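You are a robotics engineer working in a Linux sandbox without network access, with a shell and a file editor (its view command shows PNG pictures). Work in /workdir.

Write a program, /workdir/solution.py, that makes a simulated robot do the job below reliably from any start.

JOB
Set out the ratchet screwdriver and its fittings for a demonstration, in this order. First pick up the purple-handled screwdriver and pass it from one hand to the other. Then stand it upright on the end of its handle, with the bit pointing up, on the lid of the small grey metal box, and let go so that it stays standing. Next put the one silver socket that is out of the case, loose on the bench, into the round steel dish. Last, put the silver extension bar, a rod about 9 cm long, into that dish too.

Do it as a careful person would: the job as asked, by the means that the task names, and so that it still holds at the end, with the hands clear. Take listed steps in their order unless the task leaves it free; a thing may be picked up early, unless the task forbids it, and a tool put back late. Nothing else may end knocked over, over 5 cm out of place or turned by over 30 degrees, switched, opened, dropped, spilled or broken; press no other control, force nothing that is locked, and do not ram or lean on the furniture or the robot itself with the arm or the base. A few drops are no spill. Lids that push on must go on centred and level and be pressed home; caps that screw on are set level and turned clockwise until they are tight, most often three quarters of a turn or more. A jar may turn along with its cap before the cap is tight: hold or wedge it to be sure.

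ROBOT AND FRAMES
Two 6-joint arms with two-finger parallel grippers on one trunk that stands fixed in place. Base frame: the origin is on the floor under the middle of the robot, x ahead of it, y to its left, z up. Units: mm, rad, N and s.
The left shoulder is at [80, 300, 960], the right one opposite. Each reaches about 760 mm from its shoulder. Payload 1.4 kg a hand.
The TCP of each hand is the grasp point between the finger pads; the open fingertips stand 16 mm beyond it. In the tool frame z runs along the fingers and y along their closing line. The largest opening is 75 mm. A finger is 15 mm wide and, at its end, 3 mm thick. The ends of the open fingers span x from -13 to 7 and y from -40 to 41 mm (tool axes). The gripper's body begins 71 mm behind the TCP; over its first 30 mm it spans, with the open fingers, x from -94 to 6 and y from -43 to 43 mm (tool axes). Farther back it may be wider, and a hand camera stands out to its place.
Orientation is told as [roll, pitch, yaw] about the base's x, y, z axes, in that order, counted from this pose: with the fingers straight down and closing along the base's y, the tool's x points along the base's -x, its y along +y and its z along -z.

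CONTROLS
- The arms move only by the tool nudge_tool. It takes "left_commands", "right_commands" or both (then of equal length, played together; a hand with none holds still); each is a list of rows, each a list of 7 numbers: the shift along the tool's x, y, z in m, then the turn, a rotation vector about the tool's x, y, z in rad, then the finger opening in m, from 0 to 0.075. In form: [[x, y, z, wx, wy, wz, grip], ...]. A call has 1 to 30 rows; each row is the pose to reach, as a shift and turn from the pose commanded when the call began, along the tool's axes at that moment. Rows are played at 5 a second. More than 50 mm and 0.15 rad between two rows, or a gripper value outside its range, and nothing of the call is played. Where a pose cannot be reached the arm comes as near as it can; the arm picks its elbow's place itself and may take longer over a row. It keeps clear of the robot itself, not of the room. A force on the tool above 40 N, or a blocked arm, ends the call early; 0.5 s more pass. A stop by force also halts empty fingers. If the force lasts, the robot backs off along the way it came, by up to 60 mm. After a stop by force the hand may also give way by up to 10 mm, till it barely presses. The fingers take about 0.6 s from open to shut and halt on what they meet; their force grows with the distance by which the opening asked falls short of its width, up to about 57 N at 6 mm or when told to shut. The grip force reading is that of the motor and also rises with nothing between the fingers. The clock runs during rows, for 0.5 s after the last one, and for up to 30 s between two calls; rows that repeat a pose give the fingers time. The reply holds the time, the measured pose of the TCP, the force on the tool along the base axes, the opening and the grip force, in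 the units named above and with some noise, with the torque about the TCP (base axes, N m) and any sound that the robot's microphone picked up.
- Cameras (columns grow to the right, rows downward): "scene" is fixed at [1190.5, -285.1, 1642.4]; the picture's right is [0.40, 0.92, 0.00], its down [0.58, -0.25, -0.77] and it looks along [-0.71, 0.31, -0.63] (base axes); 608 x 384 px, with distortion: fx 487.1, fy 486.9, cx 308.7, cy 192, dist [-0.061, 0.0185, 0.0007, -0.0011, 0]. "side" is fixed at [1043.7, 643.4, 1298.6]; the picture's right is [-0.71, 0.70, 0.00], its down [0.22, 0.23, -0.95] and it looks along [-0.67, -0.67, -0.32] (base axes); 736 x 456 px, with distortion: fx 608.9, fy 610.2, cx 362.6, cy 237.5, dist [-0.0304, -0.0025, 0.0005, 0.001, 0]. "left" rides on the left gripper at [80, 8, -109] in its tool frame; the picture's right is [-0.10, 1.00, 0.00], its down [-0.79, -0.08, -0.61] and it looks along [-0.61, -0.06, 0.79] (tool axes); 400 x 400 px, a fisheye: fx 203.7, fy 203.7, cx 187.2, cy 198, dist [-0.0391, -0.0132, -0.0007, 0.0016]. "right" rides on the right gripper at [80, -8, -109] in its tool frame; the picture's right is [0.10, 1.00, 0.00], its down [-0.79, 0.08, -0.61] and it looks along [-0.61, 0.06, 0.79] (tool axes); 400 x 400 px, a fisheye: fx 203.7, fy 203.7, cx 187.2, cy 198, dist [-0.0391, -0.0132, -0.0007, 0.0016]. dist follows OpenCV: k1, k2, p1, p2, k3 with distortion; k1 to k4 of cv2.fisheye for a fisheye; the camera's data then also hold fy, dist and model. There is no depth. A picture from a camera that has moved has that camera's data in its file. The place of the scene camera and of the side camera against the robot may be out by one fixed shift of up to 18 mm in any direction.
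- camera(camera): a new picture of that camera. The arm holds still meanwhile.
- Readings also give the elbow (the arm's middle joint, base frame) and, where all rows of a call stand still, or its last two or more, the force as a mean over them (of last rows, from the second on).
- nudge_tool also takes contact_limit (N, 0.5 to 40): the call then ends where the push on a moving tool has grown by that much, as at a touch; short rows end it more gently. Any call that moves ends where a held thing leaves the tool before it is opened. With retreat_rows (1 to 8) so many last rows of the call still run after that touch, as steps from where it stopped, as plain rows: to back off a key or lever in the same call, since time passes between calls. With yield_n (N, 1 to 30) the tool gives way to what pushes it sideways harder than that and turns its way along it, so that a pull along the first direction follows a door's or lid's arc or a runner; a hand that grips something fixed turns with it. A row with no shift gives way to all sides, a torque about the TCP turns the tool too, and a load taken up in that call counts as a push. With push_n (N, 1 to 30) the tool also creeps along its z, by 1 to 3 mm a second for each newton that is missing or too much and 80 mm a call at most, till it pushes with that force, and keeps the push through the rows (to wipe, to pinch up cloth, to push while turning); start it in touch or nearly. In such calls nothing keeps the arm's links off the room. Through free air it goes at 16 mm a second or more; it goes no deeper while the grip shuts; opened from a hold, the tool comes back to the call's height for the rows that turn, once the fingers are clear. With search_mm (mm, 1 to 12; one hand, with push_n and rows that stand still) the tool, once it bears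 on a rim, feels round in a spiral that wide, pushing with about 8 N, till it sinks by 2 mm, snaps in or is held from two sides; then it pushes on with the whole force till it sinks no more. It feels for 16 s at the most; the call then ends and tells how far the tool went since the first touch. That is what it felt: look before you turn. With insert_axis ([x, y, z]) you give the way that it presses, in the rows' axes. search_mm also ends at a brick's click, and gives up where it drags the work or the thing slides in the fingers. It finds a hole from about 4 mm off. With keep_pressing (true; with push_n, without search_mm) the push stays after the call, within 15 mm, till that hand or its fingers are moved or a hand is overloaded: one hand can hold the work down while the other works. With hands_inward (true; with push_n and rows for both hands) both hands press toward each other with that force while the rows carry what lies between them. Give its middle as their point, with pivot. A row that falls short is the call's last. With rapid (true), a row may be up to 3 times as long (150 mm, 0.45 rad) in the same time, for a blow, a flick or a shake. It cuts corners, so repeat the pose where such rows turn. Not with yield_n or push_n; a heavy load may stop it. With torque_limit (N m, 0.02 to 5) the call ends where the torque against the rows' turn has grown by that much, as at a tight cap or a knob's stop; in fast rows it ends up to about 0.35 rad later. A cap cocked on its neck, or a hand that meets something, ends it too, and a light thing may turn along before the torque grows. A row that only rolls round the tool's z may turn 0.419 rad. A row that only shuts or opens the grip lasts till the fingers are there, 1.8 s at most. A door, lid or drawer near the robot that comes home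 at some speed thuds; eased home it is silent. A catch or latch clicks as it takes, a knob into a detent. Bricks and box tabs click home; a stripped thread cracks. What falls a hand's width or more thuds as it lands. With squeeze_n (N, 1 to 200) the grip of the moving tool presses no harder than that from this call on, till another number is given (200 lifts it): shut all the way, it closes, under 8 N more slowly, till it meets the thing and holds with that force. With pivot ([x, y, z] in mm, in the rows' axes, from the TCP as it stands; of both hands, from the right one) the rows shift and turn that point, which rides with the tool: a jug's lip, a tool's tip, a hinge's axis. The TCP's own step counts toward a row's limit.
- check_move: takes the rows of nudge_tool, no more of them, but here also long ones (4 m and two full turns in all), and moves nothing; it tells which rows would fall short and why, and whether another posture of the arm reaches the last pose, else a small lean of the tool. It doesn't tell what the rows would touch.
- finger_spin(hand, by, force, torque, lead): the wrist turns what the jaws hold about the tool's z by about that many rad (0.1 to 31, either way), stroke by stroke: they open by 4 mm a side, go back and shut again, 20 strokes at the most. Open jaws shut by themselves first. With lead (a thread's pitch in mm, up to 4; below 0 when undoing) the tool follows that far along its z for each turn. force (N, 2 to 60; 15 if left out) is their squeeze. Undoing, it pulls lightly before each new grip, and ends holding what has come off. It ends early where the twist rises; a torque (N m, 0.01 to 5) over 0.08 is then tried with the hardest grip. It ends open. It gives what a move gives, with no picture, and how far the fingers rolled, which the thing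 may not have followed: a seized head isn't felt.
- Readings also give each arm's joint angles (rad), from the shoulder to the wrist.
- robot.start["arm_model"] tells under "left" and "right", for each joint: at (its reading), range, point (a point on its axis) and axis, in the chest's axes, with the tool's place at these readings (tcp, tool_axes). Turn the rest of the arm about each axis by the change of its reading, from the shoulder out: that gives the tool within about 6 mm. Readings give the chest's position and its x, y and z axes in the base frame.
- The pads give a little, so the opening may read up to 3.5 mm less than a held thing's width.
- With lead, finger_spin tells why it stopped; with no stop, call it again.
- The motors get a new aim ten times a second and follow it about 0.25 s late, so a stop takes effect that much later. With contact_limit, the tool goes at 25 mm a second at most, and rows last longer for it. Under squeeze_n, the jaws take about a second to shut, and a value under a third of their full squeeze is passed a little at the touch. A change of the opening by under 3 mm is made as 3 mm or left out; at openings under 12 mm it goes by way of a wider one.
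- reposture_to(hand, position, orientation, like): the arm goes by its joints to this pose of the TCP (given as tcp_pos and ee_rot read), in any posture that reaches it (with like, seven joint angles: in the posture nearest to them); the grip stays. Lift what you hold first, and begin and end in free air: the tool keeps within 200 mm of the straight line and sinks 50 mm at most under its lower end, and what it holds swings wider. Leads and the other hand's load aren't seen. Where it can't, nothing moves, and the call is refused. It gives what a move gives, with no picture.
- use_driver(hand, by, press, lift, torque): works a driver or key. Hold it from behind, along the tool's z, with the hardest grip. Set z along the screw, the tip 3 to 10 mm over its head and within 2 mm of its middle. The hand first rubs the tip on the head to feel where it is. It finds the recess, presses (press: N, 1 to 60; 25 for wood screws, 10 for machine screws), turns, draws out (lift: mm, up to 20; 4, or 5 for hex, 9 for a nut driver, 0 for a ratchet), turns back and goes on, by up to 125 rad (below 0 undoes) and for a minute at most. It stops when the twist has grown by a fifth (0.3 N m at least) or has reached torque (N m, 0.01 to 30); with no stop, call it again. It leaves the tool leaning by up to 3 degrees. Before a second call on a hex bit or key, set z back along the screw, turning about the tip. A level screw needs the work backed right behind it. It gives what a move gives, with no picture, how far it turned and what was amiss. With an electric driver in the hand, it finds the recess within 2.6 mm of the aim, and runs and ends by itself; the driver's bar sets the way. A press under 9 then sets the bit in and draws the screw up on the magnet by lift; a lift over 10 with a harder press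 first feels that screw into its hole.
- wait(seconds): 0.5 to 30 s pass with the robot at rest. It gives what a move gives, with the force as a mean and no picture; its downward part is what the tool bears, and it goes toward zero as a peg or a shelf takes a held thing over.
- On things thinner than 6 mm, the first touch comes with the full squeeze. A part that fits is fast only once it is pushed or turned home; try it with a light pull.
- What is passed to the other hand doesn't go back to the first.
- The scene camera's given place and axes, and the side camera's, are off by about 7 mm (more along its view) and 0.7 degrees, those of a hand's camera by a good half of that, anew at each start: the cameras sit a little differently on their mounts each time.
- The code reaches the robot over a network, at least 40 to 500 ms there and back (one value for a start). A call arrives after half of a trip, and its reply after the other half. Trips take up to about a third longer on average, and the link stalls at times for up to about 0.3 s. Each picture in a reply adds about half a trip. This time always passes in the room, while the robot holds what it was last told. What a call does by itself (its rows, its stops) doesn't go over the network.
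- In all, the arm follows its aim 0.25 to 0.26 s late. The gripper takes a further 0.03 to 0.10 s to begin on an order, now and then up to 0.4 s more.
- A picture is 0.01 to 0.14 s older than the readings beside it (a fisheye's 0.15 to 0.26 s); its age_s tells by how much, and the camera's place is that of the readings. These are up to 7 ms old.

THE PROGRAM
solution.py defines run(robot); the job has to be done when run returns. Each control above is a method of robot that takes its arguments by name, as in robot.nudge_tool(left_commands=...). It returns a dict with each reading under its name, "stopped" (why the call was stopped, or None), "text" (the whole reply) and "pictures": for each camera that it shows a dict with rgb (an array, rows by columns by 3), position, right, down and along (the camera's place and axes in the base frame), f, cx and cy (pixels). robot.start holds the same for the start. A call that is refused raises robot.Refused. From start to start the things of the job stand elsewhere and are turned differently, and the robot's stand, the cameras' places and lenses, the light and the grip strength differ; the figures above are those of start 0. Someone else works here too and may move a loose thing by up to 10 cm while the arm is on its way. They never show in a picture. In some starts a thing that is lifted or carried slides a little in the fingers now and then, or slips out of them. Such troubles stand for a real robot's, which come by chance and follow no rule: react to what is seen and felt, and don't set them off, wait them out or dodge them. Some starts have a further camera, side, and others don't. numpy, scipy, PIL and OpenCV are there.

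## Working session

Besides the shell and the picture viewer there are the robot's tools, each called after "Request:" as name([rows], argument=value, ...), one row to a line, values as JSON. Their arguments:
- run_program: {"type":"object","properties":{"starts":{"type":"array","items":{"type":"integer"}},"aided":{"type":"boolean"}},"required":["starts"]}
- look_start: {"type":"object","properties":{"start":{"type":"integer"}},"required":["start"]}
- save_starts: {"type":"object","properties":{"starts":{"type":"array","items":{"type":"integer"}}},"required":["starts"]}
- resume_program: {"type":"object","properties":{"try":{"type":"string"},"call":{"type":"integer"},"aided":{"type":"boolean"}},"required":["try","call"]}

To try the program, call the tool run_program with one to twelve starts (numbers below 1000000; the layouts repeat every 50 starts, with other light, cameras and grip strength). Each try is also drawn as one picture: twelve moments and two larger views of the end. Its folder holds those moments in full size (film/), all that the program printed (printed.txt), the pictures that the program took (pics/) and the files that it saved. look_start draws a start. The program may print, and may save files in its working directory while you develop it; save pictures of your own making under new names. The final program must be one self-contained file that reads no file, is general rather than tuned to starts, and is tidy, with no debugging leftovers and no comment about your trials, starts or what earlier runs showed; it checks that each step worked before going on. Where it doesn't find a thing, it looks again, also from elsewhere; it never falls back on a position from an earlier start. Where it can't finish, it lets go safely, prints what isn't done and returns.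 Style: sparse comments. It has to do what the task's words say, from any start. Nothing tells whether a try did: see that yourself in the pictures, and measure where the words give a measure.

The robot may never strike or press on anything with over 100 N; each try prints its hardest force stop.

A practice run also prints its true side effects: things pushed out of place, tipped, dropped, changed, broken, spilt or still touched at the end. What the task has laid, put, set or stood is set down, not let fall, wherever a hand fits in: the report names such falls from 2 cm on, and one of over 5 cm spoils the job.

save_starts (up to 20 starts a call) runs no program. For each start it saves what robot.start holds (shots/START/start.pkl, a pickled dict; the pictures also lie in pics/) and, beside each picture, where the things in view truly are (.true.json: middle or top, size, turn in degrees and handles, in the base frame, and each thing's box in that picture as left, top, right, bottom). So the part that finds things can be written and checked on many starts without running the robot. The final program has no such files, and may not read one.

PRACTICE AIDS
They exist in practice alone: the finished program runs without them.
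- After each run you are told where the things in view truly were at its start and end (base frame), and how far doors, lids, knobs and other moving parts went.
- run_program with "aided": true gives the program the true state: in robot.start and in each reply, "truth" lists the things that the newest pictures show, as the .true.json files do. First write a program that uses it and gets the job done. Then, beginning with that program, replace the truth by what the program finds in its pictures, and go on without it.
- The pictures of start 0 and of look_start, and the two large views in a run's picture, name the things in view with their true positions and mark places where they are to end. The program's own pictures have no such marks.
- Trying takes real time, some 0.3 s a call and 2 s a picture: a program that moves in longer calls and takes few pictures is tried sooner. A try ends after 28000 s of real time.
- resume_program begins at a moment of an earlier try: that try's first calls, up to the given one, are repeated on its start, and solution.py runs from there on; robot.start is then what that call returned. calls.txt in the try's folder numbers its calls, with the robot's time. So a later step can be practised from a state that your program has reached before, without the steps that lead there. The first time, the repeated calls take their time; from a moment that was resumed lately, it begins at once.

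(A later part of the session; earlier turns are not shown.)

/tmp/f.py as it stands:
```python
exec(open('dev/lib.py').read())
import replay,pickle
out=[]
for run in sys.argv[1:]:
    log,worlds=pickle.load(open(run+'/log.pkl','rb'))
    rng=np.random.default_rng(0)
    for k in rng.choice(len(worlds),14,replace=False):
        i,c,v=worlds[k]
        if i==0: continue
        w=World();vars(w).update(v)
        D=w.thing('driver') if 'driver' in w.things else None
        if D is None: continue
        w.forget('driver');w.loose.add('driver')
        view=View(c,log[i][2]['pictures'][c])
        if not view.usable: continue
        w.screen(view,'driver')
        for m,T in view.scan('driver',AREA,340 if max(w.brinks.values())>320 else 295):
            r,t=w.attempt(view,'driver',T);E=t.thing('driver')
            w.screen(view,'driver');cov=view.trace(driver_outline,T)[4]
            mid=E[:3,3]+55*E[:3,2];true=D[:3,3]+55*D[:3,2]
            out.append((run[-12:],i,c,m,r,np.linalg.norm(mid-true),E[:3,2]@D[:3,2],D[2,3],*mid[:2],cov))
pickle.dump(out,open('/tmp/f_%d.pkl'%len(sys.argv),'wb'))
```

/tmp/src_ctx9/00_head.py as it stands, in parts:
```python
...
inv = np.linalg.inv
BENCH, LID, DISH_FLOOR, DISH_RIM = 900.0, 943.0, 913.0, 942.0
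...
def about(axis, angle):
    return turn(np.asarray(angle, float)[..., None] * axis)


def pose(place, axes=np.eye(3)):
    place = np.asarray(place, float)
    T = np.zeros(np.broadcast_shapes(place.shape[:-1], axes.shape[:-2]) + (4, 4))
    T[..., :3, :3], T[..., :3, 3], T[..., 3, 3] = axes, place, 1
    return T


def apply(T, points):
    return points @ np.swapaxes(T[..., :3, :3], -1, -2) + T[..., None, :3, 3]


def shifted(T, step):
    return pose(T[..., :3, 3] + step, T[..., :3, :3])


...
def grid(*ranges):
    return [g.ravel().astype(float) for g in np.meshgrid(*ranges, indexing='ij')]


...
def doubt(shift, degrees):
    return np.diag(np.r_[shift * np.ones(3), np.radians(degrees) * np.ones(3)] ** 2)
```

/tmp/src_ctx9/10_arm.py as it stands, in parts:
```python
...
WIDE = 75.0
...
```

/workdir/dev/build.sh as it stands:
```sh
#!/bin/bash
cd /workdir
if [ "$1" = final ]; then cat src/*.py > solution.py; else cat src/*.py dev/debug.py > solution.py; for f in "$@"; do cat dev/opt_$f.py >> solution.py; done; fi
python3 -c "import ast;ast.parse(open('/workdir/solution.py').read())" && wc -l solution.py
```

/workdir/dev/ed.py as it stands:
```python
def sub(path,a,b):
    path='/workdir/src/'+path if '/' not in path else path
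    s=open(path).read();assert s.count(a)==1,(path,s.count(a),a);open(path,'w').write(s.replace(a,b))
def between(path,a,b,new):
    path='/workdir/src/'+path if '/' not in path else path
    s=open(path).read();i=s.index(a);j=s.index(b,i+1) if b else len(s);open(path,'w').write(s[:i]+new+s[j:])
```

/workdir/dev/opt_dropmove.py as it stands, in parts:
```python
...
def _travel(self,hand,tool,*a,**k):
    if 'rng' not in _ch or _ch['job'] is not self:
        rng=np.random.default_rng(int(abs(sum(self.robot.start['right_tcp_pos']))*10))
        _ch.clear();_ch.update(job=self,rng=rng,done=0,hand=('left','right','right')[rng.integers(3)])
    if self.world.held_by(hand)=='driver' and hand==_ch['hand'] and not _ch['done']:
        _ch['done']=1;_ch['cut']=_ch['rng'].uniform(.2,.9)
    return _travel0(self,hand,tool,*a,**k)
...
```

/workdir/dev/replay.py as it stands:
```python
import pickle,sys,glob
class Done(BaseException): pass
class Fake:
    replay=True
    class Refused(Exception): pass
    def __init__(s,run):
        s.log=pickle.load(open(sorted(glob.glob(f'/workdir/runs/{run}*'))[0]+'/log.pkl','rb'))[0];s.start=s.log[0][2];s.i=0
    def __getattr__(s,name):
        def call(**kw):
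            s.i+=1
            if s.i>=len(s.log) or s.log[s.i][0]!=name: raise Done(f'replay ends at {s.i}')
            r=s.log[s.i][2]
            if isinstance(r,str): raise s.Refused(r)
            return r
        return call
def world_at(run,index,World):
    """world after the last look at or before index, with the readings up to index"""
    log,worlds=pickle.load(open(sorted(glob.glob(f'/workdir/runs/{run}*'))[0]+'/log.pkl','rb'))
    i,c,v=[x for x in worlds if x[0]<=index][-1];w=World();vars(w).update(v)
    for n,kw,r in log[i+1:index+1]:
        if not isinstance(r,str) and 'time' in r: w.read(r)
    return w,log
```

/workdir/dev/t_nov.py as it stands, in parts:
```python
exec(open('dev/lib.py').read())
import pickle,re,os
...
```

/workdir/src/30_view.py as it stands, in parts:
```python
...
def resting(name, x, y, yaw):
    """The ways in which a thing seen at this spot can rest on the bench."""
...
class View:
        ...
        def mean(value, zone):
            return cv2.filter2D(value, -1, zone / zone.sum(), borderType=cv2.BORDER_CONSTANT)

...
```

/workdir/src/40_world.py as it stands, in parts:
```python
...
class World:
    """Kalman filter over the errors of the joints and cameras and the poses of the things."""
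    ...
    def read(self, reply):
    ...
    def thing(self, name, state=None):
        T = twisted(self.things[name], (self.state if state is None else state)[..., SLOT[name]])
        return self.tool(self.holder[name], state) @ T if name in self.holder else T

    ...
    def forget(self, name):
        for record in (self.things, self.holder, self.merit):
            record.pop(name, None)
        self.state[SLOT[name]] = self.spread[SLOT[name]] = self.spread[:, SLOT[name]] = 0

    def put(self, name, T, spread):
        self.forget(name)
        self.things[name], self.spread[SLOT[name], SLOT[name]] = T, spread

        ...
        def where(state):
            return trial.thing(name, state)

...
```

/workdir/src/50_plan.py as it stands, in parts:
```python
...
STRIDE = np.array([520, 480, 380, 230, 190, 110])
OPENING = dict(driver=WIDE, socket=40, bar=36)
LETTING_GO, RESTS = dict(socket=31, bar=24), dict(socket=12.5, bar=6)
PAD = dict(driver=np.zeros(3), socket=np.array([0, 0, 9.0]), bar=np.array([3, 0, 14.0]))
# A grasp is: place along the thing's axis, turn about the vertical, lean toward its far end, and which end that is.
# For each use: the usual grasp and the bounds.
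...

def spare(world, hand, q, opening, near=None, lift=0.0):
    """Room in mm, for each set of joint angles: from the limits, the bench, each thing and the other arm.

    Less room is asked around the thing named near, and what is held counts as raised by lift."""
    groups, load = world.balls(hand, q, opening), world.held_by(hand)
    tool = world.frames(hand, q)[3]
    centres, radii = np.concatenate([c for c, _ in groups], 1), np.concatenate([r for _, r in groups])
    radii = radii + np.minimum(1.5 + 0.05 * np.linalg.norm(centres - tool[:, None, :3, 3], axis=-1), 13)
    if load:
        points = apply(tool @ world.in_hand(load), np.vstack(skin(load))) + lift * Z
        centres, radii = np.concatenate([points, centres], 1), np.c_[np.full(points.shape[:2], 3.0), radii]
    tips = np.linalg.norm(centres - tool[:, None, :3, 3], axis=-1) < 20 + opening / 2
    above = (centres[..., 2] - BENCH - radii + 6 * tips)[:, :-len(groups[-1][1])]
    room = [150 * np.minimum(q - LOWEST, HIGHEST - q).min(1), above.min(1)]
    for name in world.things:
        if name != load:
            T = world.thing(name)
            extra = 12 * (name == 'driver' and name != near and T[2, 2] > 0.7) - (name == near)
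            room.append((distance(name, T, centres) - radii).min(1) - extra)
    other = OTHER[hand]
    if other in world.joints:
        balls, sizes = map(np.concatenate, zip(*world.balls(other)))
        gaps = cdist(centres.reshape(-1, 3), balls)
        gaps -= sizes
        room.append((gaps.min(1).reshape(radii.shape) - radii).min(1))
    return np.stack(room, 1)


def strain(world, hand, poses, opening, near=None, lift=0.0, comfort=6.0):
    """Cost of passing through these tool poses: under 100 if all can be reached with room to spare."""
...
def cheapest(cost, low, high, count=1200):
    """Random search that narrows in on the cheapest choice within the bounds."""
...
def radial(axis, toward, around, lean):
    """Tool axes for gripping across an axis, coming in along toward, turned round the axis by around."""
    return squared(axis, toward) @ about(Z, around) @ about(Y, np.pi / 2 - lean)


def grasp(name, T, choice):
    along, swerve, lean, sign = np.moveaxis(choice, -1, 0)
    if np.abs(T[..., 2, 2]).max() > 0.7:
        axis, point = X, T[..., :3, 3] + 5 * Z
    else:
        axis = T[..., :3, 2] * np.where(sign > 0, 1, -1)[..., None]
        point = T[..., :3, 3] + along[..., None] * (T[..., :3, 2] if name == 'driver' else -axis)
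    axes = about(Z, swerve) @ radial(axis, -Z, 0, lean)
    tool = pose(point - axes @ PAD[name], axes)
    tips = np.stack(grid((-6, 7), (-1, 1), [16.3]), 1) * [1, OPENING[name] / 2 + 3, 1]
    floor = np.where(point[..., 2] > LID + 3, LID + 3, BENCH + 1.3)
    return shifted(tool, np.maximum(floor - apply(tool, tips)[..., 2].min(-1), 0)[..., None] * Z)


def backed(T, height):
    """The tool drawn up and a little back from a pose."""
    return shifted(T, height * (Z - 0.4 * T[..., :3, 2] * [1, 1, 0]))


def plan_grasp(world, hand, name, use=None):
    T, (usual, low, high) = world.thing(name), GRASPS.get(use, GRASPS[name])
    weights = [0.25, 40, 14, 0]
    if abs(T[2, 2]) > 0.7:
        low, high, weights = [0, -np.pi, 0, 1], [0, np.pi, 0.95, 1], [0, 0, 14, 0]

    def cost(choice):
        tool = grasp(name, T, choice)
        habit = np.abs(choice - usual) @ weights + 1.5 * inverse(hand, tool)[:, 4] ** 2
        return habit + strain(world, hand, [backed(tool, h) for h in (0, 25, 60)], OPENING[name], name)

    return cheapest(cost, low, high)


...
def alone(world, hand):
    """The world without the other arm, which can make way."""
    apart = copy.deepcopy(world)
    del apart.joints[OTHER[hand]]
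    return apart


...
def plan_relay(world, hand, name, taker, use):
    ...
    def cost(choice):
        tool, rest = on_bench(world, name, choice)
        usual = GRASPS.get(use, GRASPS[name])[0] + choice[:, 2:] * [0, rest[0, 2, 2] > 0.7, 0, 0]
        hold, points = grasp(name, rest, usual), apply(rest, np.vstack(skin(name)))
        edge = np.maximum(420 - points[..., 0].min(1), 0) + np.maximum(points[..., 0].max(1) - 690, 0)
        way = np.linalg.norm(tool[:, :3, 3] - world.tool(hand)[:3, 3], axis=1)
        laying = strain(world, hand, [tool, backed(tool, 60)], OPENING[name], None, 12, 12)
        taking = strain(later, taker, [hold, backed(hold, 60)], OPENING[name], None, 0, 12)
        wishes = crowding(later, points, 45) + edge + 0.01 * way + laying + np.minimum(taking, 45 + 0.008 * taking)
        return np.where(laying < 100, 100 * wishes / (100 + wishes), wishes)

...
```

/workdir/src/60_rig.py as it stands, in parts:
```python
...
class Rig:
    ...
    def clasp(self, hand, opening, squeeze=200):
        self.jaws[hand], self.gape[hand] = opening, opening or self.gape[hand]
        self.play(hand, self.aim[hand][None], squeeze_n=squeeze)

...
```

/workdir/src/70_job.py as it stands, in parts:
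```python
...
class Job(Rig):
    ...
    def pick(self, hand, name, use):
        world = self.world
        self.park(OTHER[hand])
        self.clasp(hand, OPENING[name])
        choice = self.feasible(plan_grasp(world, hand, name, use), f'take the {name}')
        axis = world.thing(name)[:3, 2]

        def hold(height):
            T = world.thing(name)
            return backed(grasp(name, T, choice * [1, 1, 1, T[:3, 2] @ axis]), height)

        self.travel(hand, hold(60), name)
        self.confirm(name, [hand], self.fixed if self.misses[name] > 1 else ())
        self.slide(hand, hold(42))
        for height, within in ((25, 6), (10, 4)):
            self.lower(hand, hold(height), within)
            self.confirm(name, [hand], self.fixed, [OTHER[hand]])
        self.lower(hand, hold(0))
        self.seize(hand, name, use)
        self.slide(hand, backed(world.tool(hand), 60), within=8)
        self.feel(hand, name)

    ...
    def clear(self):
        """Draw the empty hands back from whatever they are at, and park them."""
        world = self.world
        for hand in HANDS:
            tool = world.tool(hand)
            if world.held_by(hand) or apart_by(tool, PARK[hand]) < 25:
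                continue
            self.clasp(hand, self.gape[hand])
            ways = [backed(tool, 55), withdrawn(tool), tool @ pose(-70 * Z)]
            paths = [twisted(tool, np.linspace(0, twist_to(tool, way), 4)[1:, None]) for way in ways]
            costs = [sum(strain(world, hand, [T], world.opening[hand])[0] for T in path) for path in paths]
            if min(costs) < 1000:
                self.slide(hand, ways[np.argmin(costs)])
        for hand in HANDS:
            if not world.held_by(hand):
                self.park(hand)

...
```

Request:
run_program(starts=[221,223,228,229,250,251,252,253], aided=true)

```text
start 221: the program ran to its end; ended at 340 s after 209 calls; force stops 0; side effects: none; picture: runs/042_start221/film.png
truly, at the start (base frame, mm): ratchet screwdriver middle [452.0, -350.0, 916.0], turned -90.0 degrees; box cover plate middle [480.0, 150.0, 941.0], turned -90.0 degrees; thirteen millimetre socket middle [411.0, -22.0, 912.0], turned 115.0 degrees; steel parts dish middle [691.0, 155.0, 921.0], turned -134.0 degrees; extension bar middle [624.0, -69.0, 906.0], turned -90.0 degrees; front cover screw middle [452.0, 198.0, 941.0], turned -90.0 degrees; die-cast box middle [480.0, 150.0, 920.0], turned -90.0 degrees; ratchet collar middle [513.0, -350.0, 917.0], turned to -0.0 degrees (shut -24.0, open 24.0); back cover screw middle [508.0, 102.0, 941.0], turned -90.0 degrees; magnetic bit holder middle [560.0, -350.0, 919.0], turned to -0.0 degrees (shut 0.0, open 360.0); cross-head bit middle [606.0, -350.0, 920.0], turned -90.0 degrees
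truly, at the end (base frame, mm): ratchet screwdriver middle [481.0, 148.0, 997.0], turned -11.0 degrees; box cover plate middle [480.0, 150.0, 941.0], turned -90.0 degrees; thirteen millimetre socket middle [411.0, -22.0, 912.0], turned 115.0 degrees; steel parts dish middle [691.0, 155.0, 921.0], turned -134.0 degrees; extension bar middle [609.0, -50.0, 906.0], turned 69.0 degrees; front cover screw middle [452.0, 198.0, 941.0], turned -90.0 degrees; magnetic bit holder middle [481.0, 148.0, 1105.0], turned to -2.1 degrees (shut 0.0, open 360.0); ratchet collar middle [481.0, 148.0, 1057.0], turned to -0.0 degrees (shut -24.0, open 24.0); cross-head bit middle [481.0, 148.0, 1151.0], turned -13.0 degrees; die-cast box middle [480.0, 150.0, 920.0], turned -90.0 degrees; back cover screw middle [508.0, 102.0, 941.0], turned -90.0 degrees
truly, parts that move: ratchet collar turns from -24 (shut) to 24 (open) degrees: -0 at the start, -0.2 to 0.1 on the way, -0 at the end; magnetic bit holder turns from 0 (shut) to 360 (open) degrees: -0 at the start, -2.1 to -0 on the way, -2.1 at the end; clear bit cover turns from 0 (shut) to 200 (open) degrees: 200 at the start, 200 to 200 on the way, 200 at the end
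Trouble: the driver has left the right hand.
Trouble CHAOS drop 0.33 left [ 559.   50. 1041.]
Trouble: the driver has left the left hand.
Trouble: the driver has left the left hand.
calls 210 t 337.3

start 223: the program ran to its end; ended at 175 s after 124 calls; force stops 0; side effects: none; picture: runs/042_start223/film.png
truly, at the start (base frame, mm): ratchet screwdriver middle [452.0, -400.0, 916.0], turned -90.0 degrees; box cover plate middle [480.0, 100.0, 941.0], turned -90.0 degrees; thirteen millimetre socket middle [389.0, -132.0, 912.0], turned 130.0 degrees; steel parts dish middle [687.0, 52.0, 921.0], turned -172.0 degrees; extension bar middle [624.0, -119.0, 906.0], turned -90.0 degrees; front cover screw middle [452.0, 148.0, 941.0], turned -90.0 degrees; die-cast box middle [480.0, 100.0, 920.0], turned -90.0 degrees; ratchet collar middle [513.0, -400.0, 917.0], turned to -0.0 degrees (shut -24.0, open 24.0); magnetic bit holder middle [560.0, -400.0, 919.0], turned to -0.0 degrees (shut 0.0, open 360.0); back cover screw middle [508.0, 52.0, 941.0], turned -90.0 degrees; cross-head bit middle [606.0, -400.0, 920.0], turned -90.0 degrees
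truly, at the end (base frame, mm): ratchet screwdriver middle [627.0, -34.0, 916.0], turned -149.0 degrees; box cover plate middle [480.0, 100.0, 941.0], turned -90.0 degrees; thirteen millimetre socket middle [389.0, -132.0, 912.0], turned 130.0 degrees; steel parts dish middle [687.0, 52.0, 921.0], turned -172.0 degrees; extension bar middle [843.0, -631.0, 906.0], turned -20.0 degrees; die-cast box middle [480.0, 100.0, 920.0], turned -90.0 degrees; back cover screw middle [508.0, 52.0, 941.0], turned -90.0 degrees; magnetic bit holder middle [683.0, -126.0, 919.0], turned to -0.0 degrees (shut 0.0, open 360.0); ratchet collar middle [658.0, -86.0, 917.0], turned to 0.3 degrees (shut -24.0, open 24.0); cross-head bit middle [707.0, -166.0, 920.0], turned -149.0 degrees
truly, parts that move: ratchet collar turns from -24 (shut) to 24 (open) degrees: -0 at the start, -0 to 0.3 on the way, 0.3 at the end; magnetic bit holder turns from 0 (shut) to 360 (open) degrees: -0 at the start, -0 to -0 on the way, -0 at the end; clear bit cover turns from 0 (shut) to 200 (open) degrees: 200 at the start, 200 to 200 on the way, 200 at the end
Trouble CHAOS drop 0.59 left [ 536.   25. 1048.]
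Trouble: the driver has left the left hand.
Trouble: there is no room to take the driver.
Trouble: there is no room to take the driver.
Trouble: there is no room to take the driver.
Trouble: there is no room to take the driver.
Trouble: there is no room to take the driver.
Trouble: there is no room to take the driver.
Trouble: there is no room to take the driver.
Trouble: there is no room to take the driver.
Trouble: there is no room to take the driver.
Trouble: there is no room to take the driver.
Trouble: there is no room to take the driver.
Not done: passing the screwdriver and standing it on the box; putting the socket in the dish; putting
calls 125 t 175.4

start 228: the program ran to its end; ended at 221 s after 121 calls; force stops 0; side effects: none; picture: runs/042_start228/film.png
truly, at the start (base frame, mm): ratchet screwdriver middle [452.0, -250.0, 916.0], turned -90.0 degrees; box cover plate middle [480.0, 250.0, 941.0], turned -90.0 degrees; thirteen millimetre socket middle [388.0, 185.0, 912.0], turned 133.0 degrees; steel parts dish middle [726.0, 201.0, 921.0], turned -176.0 degrees; extension bar middle [624.0, 31.0, 906.0], turned -90.0 degrees; die-cast box middle [480.0, 250.0, 920.0], turned -90.0 degrees; ratchet collar middle [513.0, -250.0, 917.0], turned to -0.0 degrees (shut -24.0, open 24.0); back cover screw middle [508.0, 202.0, 941.0], turned -90.0 degrees; magnetic bit holder middle [560.0, -250.0, 919.0], turned to -0.0 degrees (shut 0.0, open 360.0); cross-head bit middle [606.0, -250.0, 920.0], turned -90.0 degrees
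truly, at the end (base frame, mm): ratchet screwdriver middle [492.0, 275.0, 997.0], turned -124.0 degrees; box cover plate middle [480.0, 250.0, 941.0], turned -90.0 degrees; thirteen millimetre socket middle [388.0, 185.0, 912.0], turned 133.0 degrees; steel parts dish middle [726.0, 201.0, 921.0], turned -176.0 degrees; extension bar middle [625.0, 38.0, 906.0], turned -77.0 degrees; magnetic bit holder middle [492.0, 275.0, 1105.0], turned to -0.2 degrees (shut 0.0, open 360.0); ratchet collar middle [492.0, 275.0, 1057.0], turned to -0.0 degrees (shut -24.0, open 24.0); cross-head bit middle [492.0, 275.0, 1151.0], turned -125.0 degrees; die-cast box middle [480.0, 250.0, 920.0], turned -90.0 degrees
truly, parts that move: ratchet collar turns from -24 (shut) to 24 (open) degrees: -0 at the start, -0.1 to -0 on the way, -0 at the end; magnetic bit holder turns from 0 (shut) to 360 (open) degrees: -0 at the start, -0.2 to -0 on the way, -0.2 at the end; clear bit cover turns from 0 (shut) to 200 (open) degrees: 200 at the start, 200 to 200 on the way, 200 at the end
Trouble CHAOS drop 0.71 right [ 507.  -53. 1014.]
Trouble: the driver has left the right hand.
calls 122 t 216.9

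start 229: the program ran to its end; ended at 435 s after 219 calls; force stops 0; side effects: none; picture: runs/042_start229/film.png
truly, at the start (base frame, mm): ratchet screwdriver middle [452.0, -300.0, 916.0], turned -90.0 degrees; box cover plate middle [480.0, 200.0, 941.0], turned -90.0 degrees; thirteen millimetre socket middle [552.0, -74.0, 912.0], turned -154.0 degrees; steel parts dish middle [631.0, 117.0, 921.0], turned -78.0 degrees; extension bar middle [624.0, -19.0, 906.0], turned -90.0 degrees; die-cast box middle [480.0, 200.0, 920.0], turned -90.0 degrees; ratchet collar middle [513.0, -300.0, 917.0], turned to -0.0 degrees (shut -24.0, open 24.0); magnetic bit holder middle [560.0, -300.0, 919.0], turned to -0.0 degrees (shut 0.0, open 360.0); back cover screw middle [508.0, 152.0, 941.0], turned -90.0 degrees; cross-head bit middle [606.0, -300.0, 920.0], turned -90.0 degrees
truly, at the end (base frame, mm): ratchet screwdriver middle [479.0, 199.0, 997.0], turned 145.0 degrees; box cover plate middle [480.0, 200.0, 941.0], turned -90.0 degrees; thirteen millimetre socket middle [561.0, -7.0, 912.0], turned 180.0 degrees; steel parts dish middle [631.0, 117.0, 921.0], turned -78.0 degrees; extension bar middle [624.0, -19.0, 906.0], turned -90.0 degrees; magnetic bit holder middle [479.0, 199.0, 1105.0], turned to -0.7 degrees (shut 0.0, open 360.0); ratchet collar middle [479.0, 199.0, 1057.0], turned to -0.0 degrees (shut -24.0, open 24.0); cross-head bit middle [479.0, 199.0, 1151.0], turned 144.0 degrees; die-cast box middle [480.0, 200.0, 920.0], turned -90.0 degrees; back cover screw middle [508.0, 152.0, 941.0], turned -90.0 degrees
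truly, parts that move: ratchet collar turns from -24 (shut) to 24 (open) degrees: -0 at the start, -0.1 to 0.3 on the way, -0 at the end; magnetic bit holder turns from 0 (shut) to 360 (open) degrees: -0 at the start, -0.8 to -0 on the way, -0.7 at the end; clear bit cover turns from 0 (shut) to 200 (open) degrees: 200 at the start, 200 to 200 on the way, 200 at the end
Trouble: the driver has left the right hand.
Trouble: the driver has left the right hand.
Trouble CHAOS drop 0.45 left [ 550.   68. 1073.]
Trouble: the driver has left the left hand.
Trouble: the driver has left the left hand.
calls 220 t 428.6

start 250: the program ran to its end; ended at 153 s after 119 calls; force stops 0; side effects: none; picture: runs/042_start250/film.png
truly, at the start (base frame, mm): ratchet screwdriver middle [452.0, -350.0, 916.0], turned -90.0 degrees; box cover plate middle [480.0, 150.0, 941.0], turned -90.0 degrees; thirteen millimetre socket middle [446.0, -9.0, 912.0], turned -175.0 degrees; steel parts dish middle [717.0, 225.0, 921.0], turned -60.0 degrees; extension bar middle [624.0, -69.0, 906.0], turned -90.0 degrees; front cover screw middle [452.0, 198.0, 941.0], turned -90.0 degrees; die-cast box middle [480.0, 150.0, 920.0], turned -90.0 degrees; ratchet collar middle [513.0, -350.0, 917.0], turned to -0.0 degrees (shut -24.0, open 24.0); back cover screw middle [508.0, 102.0, 941.0], turned -90.0 degrees; magnetic bit holder middle [560.0, -350.0, 919.0], turned to -0.0 degrees (shut 0.0, open 360.0); cross-head bit middle [606.0, -350.0, 920.0], turned -90.0 degrees
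truly, at the end (base frame, mm): ratchet screwdriver middle [553.0, -178.0, 916.0], turned -81.0 degrees; box cover plate middle [480.0, 150.0, 941.0], turned -90.0 degrees; thirteen millimetre socket middle [446.0, -9.0, 912.0], turned -175.0 degrees; steel parts dish middle [717.0, 225.0, 921.0], turned -60.0 degrees; extension bar middle [624.0, -69.0, 906.0], turned -90.0 degrees; die-cast box middle [480.0, 150.0, 920.0], turned -90.0 degrees; ratchet collar middle [613.0, -169.0, 917.0], turned to 0.0 degrees (shut -24.0, open 24.0); magnetic bit holder middle [660.0, -162.0, 919.0], turned to -0.0 degrees (shut 0.0, open 360.0); cross-head bit middle [706.0, -155.0, 920.0], turned -81.0 degrees
truly, parts that move: ratchet collar turns from -24 (shut) to 24 (open) degrees: -0 at the start, -0 to -0 on the way, 0 at the end; magnetic bit holder turns from 0 (shut) to 360 (open) degrees: -0 at the start, -0 to -0 on the way, -0 at the end; clear bit cover turns from 0 (shut) to 200 (open) degrees: 200 at the start, 200 to 200 on the way, 200 at the end
Trouble CHAOS drop 0.36 left [ 543.  -40. 1034.]
Trouble: the driver has left the left hand.
Trouble: there is no room to take the driver.
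Trouble: there is no room to take the driver.
Trouble: there is no room to take the driver.
Trouble: there is no room to take the driver.
Trouble: there is no room to take the driver.
Trouble: there is no room to take the driver.
Trouble: there is no room to take the driver.
Trouble: there is no room to take the driver.
Trouble: there is no room to take the driver.
Trouble: there is no room to take the driver.
Trouble: there is no room to take the driver.
Not done: passing the screwdriver and standing it on the box; putting the socket in the dish; putting
calls 120 t 152.5

start 251: the program ran to its end; ended at 190 s after 115 calls; force stops 0; side effects: none; picture: runs/042_start251/film.png
truly, at the start (base frame, mm): ratchet screwdriver middle [402.0, -300.0, 916.0], turned -90.0 degrees; box cover plate middle [430.0, 200.0, 941.0], turned -90.0 degrees; thirteen millimetre socket middle [466.0, 23.0, 912.0], turned 0.0 degrees; steel parts dish middle [584.0, 273.0, 921.0], turned -171.0 degrees; extension bar middle [574.0, -19.0, 906.0], turned -90.0 degrees; front cover screw middle [402.0, 248.0, 941.0], turned -90.0 degrees; die-cast box middle [430.0, 200.0, 920.0], turned -90.0 degrees; back cover screw middle [458.0, 152.0, 941.0], turned -90.0 degrees; ratchet collar middle [463.0, -300.0, 917.0], turned to -0.0 degrees (shut -24.0, open 24.0); magnetic bit holder middle [510.0, -300.0, 919.0], turned to -0.0 degrees (shut 0.0, open 360.0); cross-head bit middle [556.0, -300.0, 920.0], turned -90.0 degrees
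truly, at the end (base frame, mm): ratchet screwdriver middle [430.0, 197.0, 997.0], turned -18.0 degrees; box cover plate middle [430.0, 200.0, 941.0], turned -90.0 degrees; thirteen millimetre socket middle [466.0, 23.0, 912.0], turned 0.0 degrees; steel parts dish middle [584.0, 273.0, 921.0], turned -171.0 degrees; extension bar middle [574.0, -19.0, 906.0], turned -90.0 degrees; magnetic bit holder middle [430.0, 197.0, 1105.0], turned to -0.3 degrees (shut 0.0, open 360.0); ratchet collar middle [430.0, 197.0, 1057.0], turned to -0.0 degrees (shut -24.0, open 24.0); cross-head bit middle [430.0, 197.0, 1151.0], turned -18.0 degrees; front cover screw middle [402.0, 248.0, 941.0], turned -90.0 degrees; die-cast box middle [430.0, 200.0, 920.0], turned -90.0 degrees; back cover screw middle [458.0, 152.0, 941.0], turned -90.0 degrees
truly, parts that move: ratchet collar turns from -24 (shut) to 24 (open) degrees: -0 at the start, -0 to -0 on the way, -0 at the end; magnetic bit holder turns from 0 (shut) to 360 (open) degrees: -0 at the start, -0.3 to -0 on the way, -0.3 at the end; clear bit cover turns from 0 (shut) to 200 (open) degrees: 200 at the start, 200 to 200 on the way, 200 at the end
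Trouble CHAOS drop 0.54 right [ 482. -142.  993.]
Trouble: the driver has left the right hand.
calls 116 t 187.3

start 252: the program ran to its end; ended at 275 s after 155 calls; force stops 0; side effects: none; picture: runs/042_start252/film.png
truly, at the start (base frame, mm): ratchet screwdriver middle [452.0, -300.0, 916.0], turned -90.0 degrees; box cover plate middle [480.0, 200.0, 941.0], turned -90.0 degrees; thirteen millimetre socket middle [515.0, 107.0, 912.0], turned 148.0 degrees; steel parts dish middle [726.0, 194.0, 921.0], turned 71.0 degrees; extension bar middle [624.0, -19.0, 906.0], turned -90.0 degrees; front cover screw middle [452.0, 248.0, 941.0], turned -90.0 degrees; die-cast box middle [480.0, 200.0, 920.0], turned -90.0 degrees; ratchet collar middle [513.0, -300.0, 917.0], turned to -0.0 degrees (shut -24.0, open 24.0); magnetic bit holder middle [560.0, -300.0, 919.0], turned to -0.0 degrees (shut 0.0, open 360.0); back cover screw middle [508.0, 152.0, 941.0], turned -90.0 degrees; cross-head bit middle [606.0, -300.0, 920.0], turned -90.0 degrees
truly, at the end (base frame, mm): ratchet screwdriver middle [478.0, 196.0, 997.0], turned -132.0 degrees; box cover plate middle [480.0, 200.0, 941.0], turned -90.0 degrees; thirteen millimetre socket middle [515.0, 107.0, 912.0], turned 148.0 degrees; steel parts dish middle [745.0, 205.0, 921.0], turned 65.0 degrees; extension bar middle [624.0, -19.0, 906.0], turned -90.0 degrees; magnetic bit holder middle [478.0, 196.0, 1105.0], turned to 1.5 degrees (shut 0.0, open 360.0); ratchet collar middle [478.0, 196.0, 1057.0], turned to 0.0 degrees (shut -24.0, open 24.0); front cover screw middle [452.0, 248.0, 941.0], turned -90.0 degrees; cross-head bit middle [478.0, 196.0, 1151.0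], turned -131.0 degrees; die-cast box middle [480.0, 200.0, 920.0], turned -90.0 degrees; back cover screw middle [508.0, 152.0, 941.0], turned -90.0 degrees
truly, parts that move: ratchet collar turns from -24 (shut) to 24 (open) degrees: -0 at the start, -0 to 0.3 on the way, 0 at the end; magnetic bit holder turns from 0 (shut) to 360 (open) degrees: -0 at the start, -0.3 to 1.5 on the way, 1.5 at the end; clear bit cover turns from 0 (shut) to 200 (open) degrees: 200 at the start, 200 to 200 on the way, 200 at the end; purple case lid turns from 0 (shut) to 191 (open) degrees: 190.6 at the start, 190.6 to 190.6 on the way, 190.6 at the end
Trouble CHAOS drop 0.84 left [ 487.  192. 1073.]
Trouble: the driver has left the left hand.
calls 156 t 270.4

start 253: the program ran to its end; ended at 217 s after 120 calls; force stops 0; side effects: none; picture: runs/042_start253/film.png
truly, at the start (base frame, mm): ratchet screwdriver middle [452.0, -400.0, 916.0], turned -90.0 degrees; box cover plate middle [480.0, 100.0, 941.0], turned -90.0 degrees; thirteen millimetre socket middle [403.0, -86.0, 912.0], turned -156.0 degrees; steel parts dish middle [790.0, 57.0, 921.0], turned 133.0 degrees; extension bar middle [624.0, -119.0, 906.0], turned -90.0 degrees; front cover screw middle [452.0, 148.0, 941.0], turned -90.0 degrees; ratchet collar middle [513.0, -400.0, 917.0], turned to -0.0 degrees (shut -24.0, open 24.0); die-cast box middle [480.0, 100.0, 920.0], turned -90.0 degrees; magnetic bit holder middle [560.0, -400.0, 919.0], turned to -0.0 degrees (shut 0.0, open 360.0); back cover screw middle [508.0, 52.0, 941.0], turned -90.0 degrees; cross-head bit middle [606.0, -400.0, 920.0], turned -90.0 degrees
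truly, at the end (base frame, mm): ratchet screwdriver middle [482.0, 99.0, 997.0], turned -128.0 degrees; box cover plate middle [480.0, 100.0, 941.0], turned -90.0 degrees; thirteen millimetre socket middle [403.0, -86.0, 912.0], turned -156.0 degrees; steel parts dish middle [790.0, 57.0, 921.0], turned 133.0 degrees; extension bar middle [624.0, -119.0, 906.0], turned -90.0 degrees; magnetic bit holder middle [481.0, 99.0, 1105.0], turned to 1.5 degrees (shut 0.0, open 360.0); ratchet collar middle [481.0, 99.0, 1057.0], turned to -0.0 degrees (shut -24.0, open 24.0); cross-head bit middle [481.0, 99.0, 1151.0], turned -127.0 degrees; die-cast box middle [480.0, 100.0, 920.0], turned -90.0 degrees; back cover screw middle [508.0, 52.0, 941.0], turned -90.0 degrees
truly, parts that move: ratchet collar turns from -24 (shut) to 24 (open) degrees: -0 at the start, -0 to -0 on the way, -0 at the end; magnetic bit holder turns from 0 (shut) to 360 (open) degrees: -0 at the start, -0 to 1.5 on the way, 1.5 at the end; clear bit cover turns from 0 (shut) to 200 (open) degrees: 200 at the start, 200 to 200 on the way, 200 at the end
Trouble CHAOS drop 0.29 right [ 519. -264. 1013.]
Trouble: the driver has left the right hand.
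calls 121 t 212.1
```

```bash
cd /workdir && cat > /tmp/g.py <<'E'
exec(open('dev/lib.py').read())
import replay,pickle
def grasp2(name,T,choice,opening):
    along, swerve, lean, sign, around = np.moveaxis(choice, -1, 0)
    axis = T[..., :3, 2] * np.where(sign > 0, 1, -1)[..., None]
    point = T[..., :3, 3] + along[..., None] * T[..., :3, 2]
    axes = about(Z, swerve) @ radial(axis, -Z, around, lean)
    tool = pose(point - axes @ PAD[name], axes)
    tips = np.stack(grid((-6, 7), (-1, 1), [16.3]), 1) * [1, opening / 2 + 3, 1]
    return shifted(tool, np.maximum(BENCH+1.3 - apply(tool, tips)[..., 2].min(-1), 0)[..., None] * Z)
def plan(w,hand,A,S=.55,L=.86,lo=28,hi=80):
    T=w.thing('driver')
    def cost(c):
        tool=grasp2('driver',T,c,55)
        return strain(w,hand,[backed(tool,h) for h in (0,25,60)],55,'driver')
    return cheapest(cost,[lo,-S,0,-1,-A],[hi,S,L,1,A],600)
for run in ('042_start250','042_start223'):
    log,worlds=pickle.load(open(f'/workdir/runs/{run}/log.pkl','rb'))
    w=World();vars(w).update(worlds[-1][2]);w=alone(w,'left')
    print(w.thing('driver')[:3,3],w.thing('driver')[:3,2],[ (A,plan(w,'left',A)) for A in (0,.2,.35,.5)])
for n in ('bar','socket','dish','box'): w.forget(n)
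rng=np.random.default_rng(0);res=[]
for k in range(60):
    x,y,yaw=rng.uniform(450,680),rng.uniform(-250,0),rng.normal(0,.9)
    w.put('driver',resting('driver',x,y,yaw)[0],doubt(1,1))
    res.append([plan(w,'left',0)[1]<100,plan(w,'left',.35)[1]<100,plan(w,'left',.5)[1]<100,plan(w,'left',0,.75)[1]<100,plan(w,'left',.35,.7,.9,18,100)[1]<100])
print(np.mean(res,0))
E
OMP_NUM_THREADS=1 python3 /tmp/g.py
```

```text
[ 503.78 -188.51  914.96] [0.99 0.17 0.03] [(0, (array([28.  , -0.55,  0.86,  0.03,  0.  ]), np.float64(2309.1614865086076))), (0.2, (array([28.  , -0.54,  0.86,  0.19, -0.2 ]), np.float64(1933.2760243440534))), (0.35, (array([30.43, -0.39,  0.86,  0.23, -0.35]), np.float64(135.30970922108966))), (0.5, (array([28.6 , -0.08,  0.86,  0.69, -0.48]), np.float64(4.700129544291392)))]
[603.12  12.02 914.49] [ 0.52 -0.86  0.03] [(0, (array([28.  , -0.01,  0.86,  0.46,  0.  ]), np.float64(246.12501485432105))), (0.2, (array([31.95, -0.17,  0.84,  0.66,  0.2 ]), np.float64(173.74890679713238))), (0.35, (array([75.58,  0.03,  0.86,  0.68,  0.35]), np.float64(7.070667064340366))), (0.5, (array([77.23, -0.08,  0.84,  0.17,  0.42]), np.float64(0.9100663181260976)))]
[0.35 0.6  0.68 0.35 0.7 ]
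```

```bash
cd /workdir && cp -r src /tmp/src_ctx10a && python3 - <<'E'
exec(open('dev/ed.py').read())
sub('50_plan.py',"OPENING = dict(driver=WIDE, socket=40, bar=36)","OPENING = dict(offer=WIDE, stand=WIDE, driver=52, socket=40, bar=36)")
between('50_plan.py',"# A grasp is:","\n\n\ndef spare","""# A grasp is: place along the thing's axis, turn about the vertical, lean toward its far end, which end that is,
# and turn round the axis. For each use: the usual grasp and the bounds.
GRASPS = {use: np.array(rows, float) for use, rows in dict(
    offer=[(39, 0, 0.5, 1, 0), (37, -0.05, 0.4, 1, 0), (41, 0.05, 0.8, 1, 0)],
    stand=[(78, 0, -0.06, 1, 0), (76, -0.05, -0.1, 1, 0), (79, 0.05, 0.04, 1, 0)],
    driver=[(76, 0, 0.35, 1, 0), (28, -0.55, 0, -1, -0.42), (80, 0.55, 0.86, 1, 0.42)],
    socket=[(0, 0, 0.75, 1, 0), (0, -0.7, 0, -1, 0), (0, 0.7, 0.9, 1, 0)],
    bar=[(29, 0, 0.8, 1, 0), (0, -0.8, 0, -1, 0), (37, 0.8, 0.92, 1, 0)]).items()}""")
sub('50_plan.py',"along, swerve, lean, sign = np.moveaxis","along, swerve, lean, sign, around = np.moveaxis")
sub('50_plan.py',"radial(axis, -Z, 0, lean)","radial(axis, -Z, around, lean)")
sub('50_plan.py',"""    weights = [0.25, 40, 14, 0]
""","""    weights, opening = [0.25, 40, 14, 0, 60], OPENING.get(use, OPENING[name])
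""")
sub('50_plan.py',"[0, -np.pi, 0, 1], [0, np.pi, 0.95, 1], [0, 0, 14, 0]","[0, -np.pi, 0, 1, 0], [0, np.pi, 0.95, 1, 0], [0, 0, 14, 0, 0]")
sub('50_plan.py',"for h in (0, 25, 60)], OPENING[name], name)","for h in (0, 25, 60)], opening, name)")
sub('50_plan.py',"* [0, rest[0, 2, 2] > 0.7, 0, 0]","* [0, rest[0, 2, 2] > 0.7, 0, 0, 0]")
sub('50_plan.py',"backed(hold, 60)], OPENING[name], None, 0, 12)","backed(hold, 60)], OPENING.get(use, OPENING[name]), None, 0, 12)")
sub('70_job.py',"""        self.clasp(hand, OPENING[name])
        choice =""","""        self.clasp(hand, OPENING.get(use, OPENING[name]))
        choice =""")
sub('70_job.py',"choice * [1, 1, 1, T[:3, 2] @ axis]","choice * [1, 1, 1, T[:3, 2] @ axis, 1]")
sub('70_job.py',"""            self.clasp(hand, OPENING[name])
            self.miss""","""            self.clasp(hand, self.gape[hand])
            self.miss""")
E
grep -n "OPENING" src/*.py; cat > /tmp/g.py <<'E'
exec(open('dev/lib.py').read())
import replay,pickle
for run in ('042_start250','042_start223'):
    log,worlds=pickle.load(open(f'/workdir/runs/{run}/log.pkl','rb'))
    w=World();vars(w).update(worlds[-1][2]);w=alone(w,'left')
    c,v=plan_grasp(w,'left','driver');T=w.thing('driver');tool=grasp('driver',T,c);print(c,v,(inv(tool)@T)[:3,3]+c[0]*(inv(tool)@T)[:3,2])
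E
OMP_NUM_THREADS=1 python3 /tmp/g.py; dev/build.sh driveronly; grep -n "CHAOS" runs/042_start250/trace.txt runs/042_start223/trace.txt -A9 | grep "scene"
```

```text
src/50_plan.py:5:OPENING = dict(offer=WIDE, stand=WIDE, driver=52, socket=40, bar=36)
src/50_plan.py:127:    tips = np.stack(grid((-6, 7), (-1, 1), [16.3]), 1) * [1, OPENING[name] / 2 + 3, 1]
src/50_plan.py:139:    weights, opening = [0.25, 40, 14, 0, 60], OPENING.get(use, OPENING[name])
src/50_plan.py:244:        laying = strain(world, hand, [tool, backed(tool, 60)], OPENING[name], None, 12, 12)
src/50_plan.py:245:        taking = strain(later, taker, [hold, backed(hold, 60)], OPENING.get(use, OPENING[name]), None, 0, 12)
src/70_job.py:113:        self.clasp(hand, OPENING.get(use, OPENING[name]))
src/70_job.py:160:        self.release(hand, name, OPENING[name], rest)
[28.   -0.17  0.86  1.   -0.42] 67.45347262413189 [8.3  4.76 6.71]
[76.34 -0.    0.84  0.35  0.39] 33.048477962543444 [ 7.01 -3.73  5.78]
1832 solution.py
runs/042_start250/trace.txt-74- o 53 scene | box 0.68 [ 2.4  0.1 -0.3] | dish 0.81 [ 4.6 -0.2  0.4] 0.1s
runs/042_start223/trace.txt-74- o 58 scene | box 0.62 [ 1.4  0.  -0.3] | dish 0.80 [ 2.   0.8 -0. ] 0.1s
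```

```bash
cd /workdir && cat > dev/opt_passed.py <<'E'

_init0=Job.__init__
def _init(self,robot):
    _init0(self,robot);self.passed=True;self.world.loose.add('driver')
Job.__init__=_init
E
dev/build.sh driveronly passed
```

```text
1837 solution.py
```

Request:
resume_program(try="042_start250", call=53, aided=true)

```text
start 250: the program ran to its end; ended at 252 s after 84 calls; force stops 0; side effects: none; picture: runs/043_start250/film.png
truly, at the start (base frame, mm): ratchet screwdriver middle [452.0, -350.0, 916.0], turned -90.0 degrees; box cover plate middle [480.0, 150.0, 941.0], turned -90.0 degrees; thirteen millimetre socket middle [446.0, -9.0, 912.0], turned -175.0 degrees; steel parts dish middle [717.0, 225.0, 921.0], turned -60.0 degrees; extension bar middle [624.0, -69.0, 906.0], turned -90.0 degrees; front cover screw middle [452.0, 198.0, 941.0], turned -90.0 degrees; die-cast box middle [480.0, 150.0, 920.0], turned -90.0 degrees; ratchet collar middle [513.0, -350.0, 917.0], turned to -0.0 degrees (shut -24.0, open 24.0); back cover screw middle [508.0, 102.0, 941.0], turned -90.0 degrees; magnetic bit holder middle [560.0, -350.0, 919.0], turned to -0.0 degrees (shut 0.0, open 360.0); cross-head bit middle [606.0, -350.0, 920.0], turned -90.0 degrees
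truly, at the end (base frame, mm): ratchet screwdriver middle [478.0, 147.0, 997.0], turned -121.0 degrees; box cover plate middle [480.0, 150.0, 941.0], turned -90.0 degrees; thirteen millimetre socket middle [446.0, -9.0, 912.0], turned -175.0 degrees; steel parts dish middle [717.0, 225.0, 921.0], turned -60.0 degrees; extension bar middle [624.0, -69.0, 906.0], turned -90.0 degrees; magnetic bit holder middle [478.0, 147.0, 1105.0], turned to -0.0 degrees (shut 0.0, open 360.0); ratchet collar middle [478.0, 147.0, 1057.0], turned to -0.0 degrees (shut -24.0, open 24.0); cross-head bit middle [478.0, 147.0, 1151.0], turned -121.0 degrees; die-cast box middle [480.0, 150.0, 920.0], turned -90.0 degrees
truly, parts that move: ratchet collar turns from -24 (shut) to 24 (open) degrees: -0 at the start, -0 to -0 on the way, -0 at the end; magnetic bit holder turns from 0 (shut) to 360 (open) degrees: -0 at the start, -0 to -0 on the way, -0 at the end; clear bit cover turns from 0 (shut) to 200 (open) degrees: 200 at the start, 200 to 200 on the way, 200 at the end

calls 85 t 249.6
```

Request:
resume_program(try="042_start223", call=58, aided=true)

```text
start 223: the program ran to its end; ended at 1743 s after 672 calls; force stops 0; side effects: none; picture: runs/044_start223/film.png
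truly, at the start (base frame, mm): ratchet screwdriver middle [452.0, -400.0, 916.0], turned -90.0 degrees; box cover plate middle [480.0, 100.0, 941.0], turned -90.0 degrees; thirteen millimetre socket middle [389.0, -132.0, 912.0], turned 130.0 degrees; steel parts dish middle [687.0, 52.0, 921.0], turned -172.0 degrees; extension bar middle [624.0, -119.0, 906.0], turned -90.0 degrees; front cover screw middle [452.0, 148.0, 941.0], turned -90.0 degrees; die-cast box middle [480.0, 100.0, 920.0], turned -90.0 degrees; ratchet collar middle [513.0, -400.0, 917.0], turned to -0.0 degrees (shut -24.0, open 24.0); magnetic bit holder middle [560.0, -400.0, 919.0], turned to -0.0 degrees (shut 0.0, open 360.0); back cover screw middle [508.0, 52.0, 941.0], turned -90.0 degrees; cross-head bit middle [606.0, -400.0, 920.0], turned -90.0 degrees
truly, at the end (base frame, mm): ratchet screwdriver middle [480.0, 99.0, 997.0], turned -154.0 degrees; box cover plate middle [480.0, 100.0, 941.0], turned -90.0 degrees; thirteen millimetre socket middle [389.0, -132.0, 912.0], turned 130.0 degrees; steel parts dish middle [687.0, 52.0, 921.0], turned -172.0 degrees; extension bar middle [843.0, -631.0, 906.0], turned -20.0 degrees; magnetic bit holder middle [480.0, 99.0, 1105.0], turned to -0.0 degrees (shut 0.0, open 360.0); ratchet collar middle [480.0, 99.0, 1057.0], turned to 0.0 degrees (shut -24.0, open 24.0); cross-head bit middle [480.0, 99.0, 1151.0], turned -154.0 degrees; die-cast box middle [480.0, 100.0, 920.0], turned -90.0 degrees; back cover screw middle [508.0, 52.0, 941.0], turned -90.0 degrees
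truly, parts that move: ratchet collar turns from -24 (shut) to 24 (open) degrees: -0 at the start, -0 to 0.3 on the way, 0 at the end; magnetic bit holder turns from 0 (shut) to 360 (open) degrees: -0 at the start, -0 to -0 on the way, -0 at the end; clear bit cover turns from 0 (shut) to 200 (open) degrees: 200 at the start, 200 to 200 on the way, 200 at the end; purple case lid turns from 0 (shut) to 191 (open) degrees: 190.6 at the start, 190.6 to 190.6 on the way, 190.6 at the end
Trouble: the bar is not to be found.
Trouble: the bar is not to be found.
Trouble: the bar is not to be found.
Trouble: the bar is not to be found.
Trouble: the bar is not to be found.
Trouble: the bar is not to be found.
Trouble: the bar is not to be found.
Trouble: the bar is not to be found.
Trouble: the bar is not to be found.
Trouble: the bar is not to be found.
Trouble: the bar is not to be found.
calls 673 t 1740.2
```

```bash
cd /workdir && sed -e "s/if self.world.held_by(hand)=='driver' and hand==_ch\['hand'\] and not _ch\['done'\]:/if self.world.held_by(hand) in('socket','bar') and self.world.held_by(hand) not in _ch['done']:/; s/done=0,hand=.*/done=set())/; s/_ch\['done'\]=1;_ch\['cut'\]=_ch\['rng'\].uniform(.2,.9)/_ch['done'].add(self.world.held_by(hand));_ch['cut']=_ch['rng'].uniform(.1,1)/" dev/opt_dropmove.py > dev/opt_dropparts.py && sed -n 1,12p dev/opt_dropparts.py && dev/build.sh dropparts
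```

```text
# opens the fingers in mid-carry, without stopping, once for the screwdriver in a chosen hand
_travel0=Rig.travel;_ch={}
def _travel(self,hand,tool,*a,**k):
    if 'rng' not in _ch or _ch['job'] is not self:
        rng=np.random.default_rng(int(abs(sum(self.robot.start['right_tcp_pos']))*10))
        _ch.clear();_ch.update(job=self,rng=rng,done=set())
    if self.world.held_by(hand) in('socket','bar') and self.world.held_by(hand) not in _ch['done']:
        _ch['done'].add(self.world.held_by(hand));_ch['cut']=_ch['rng'].uniform(.1,1)
    return _travel0(self,hand,tool,*a,**k)
_play0=Rig.play
def _play(self,hand,poses,**k):
1850 solution.py
```

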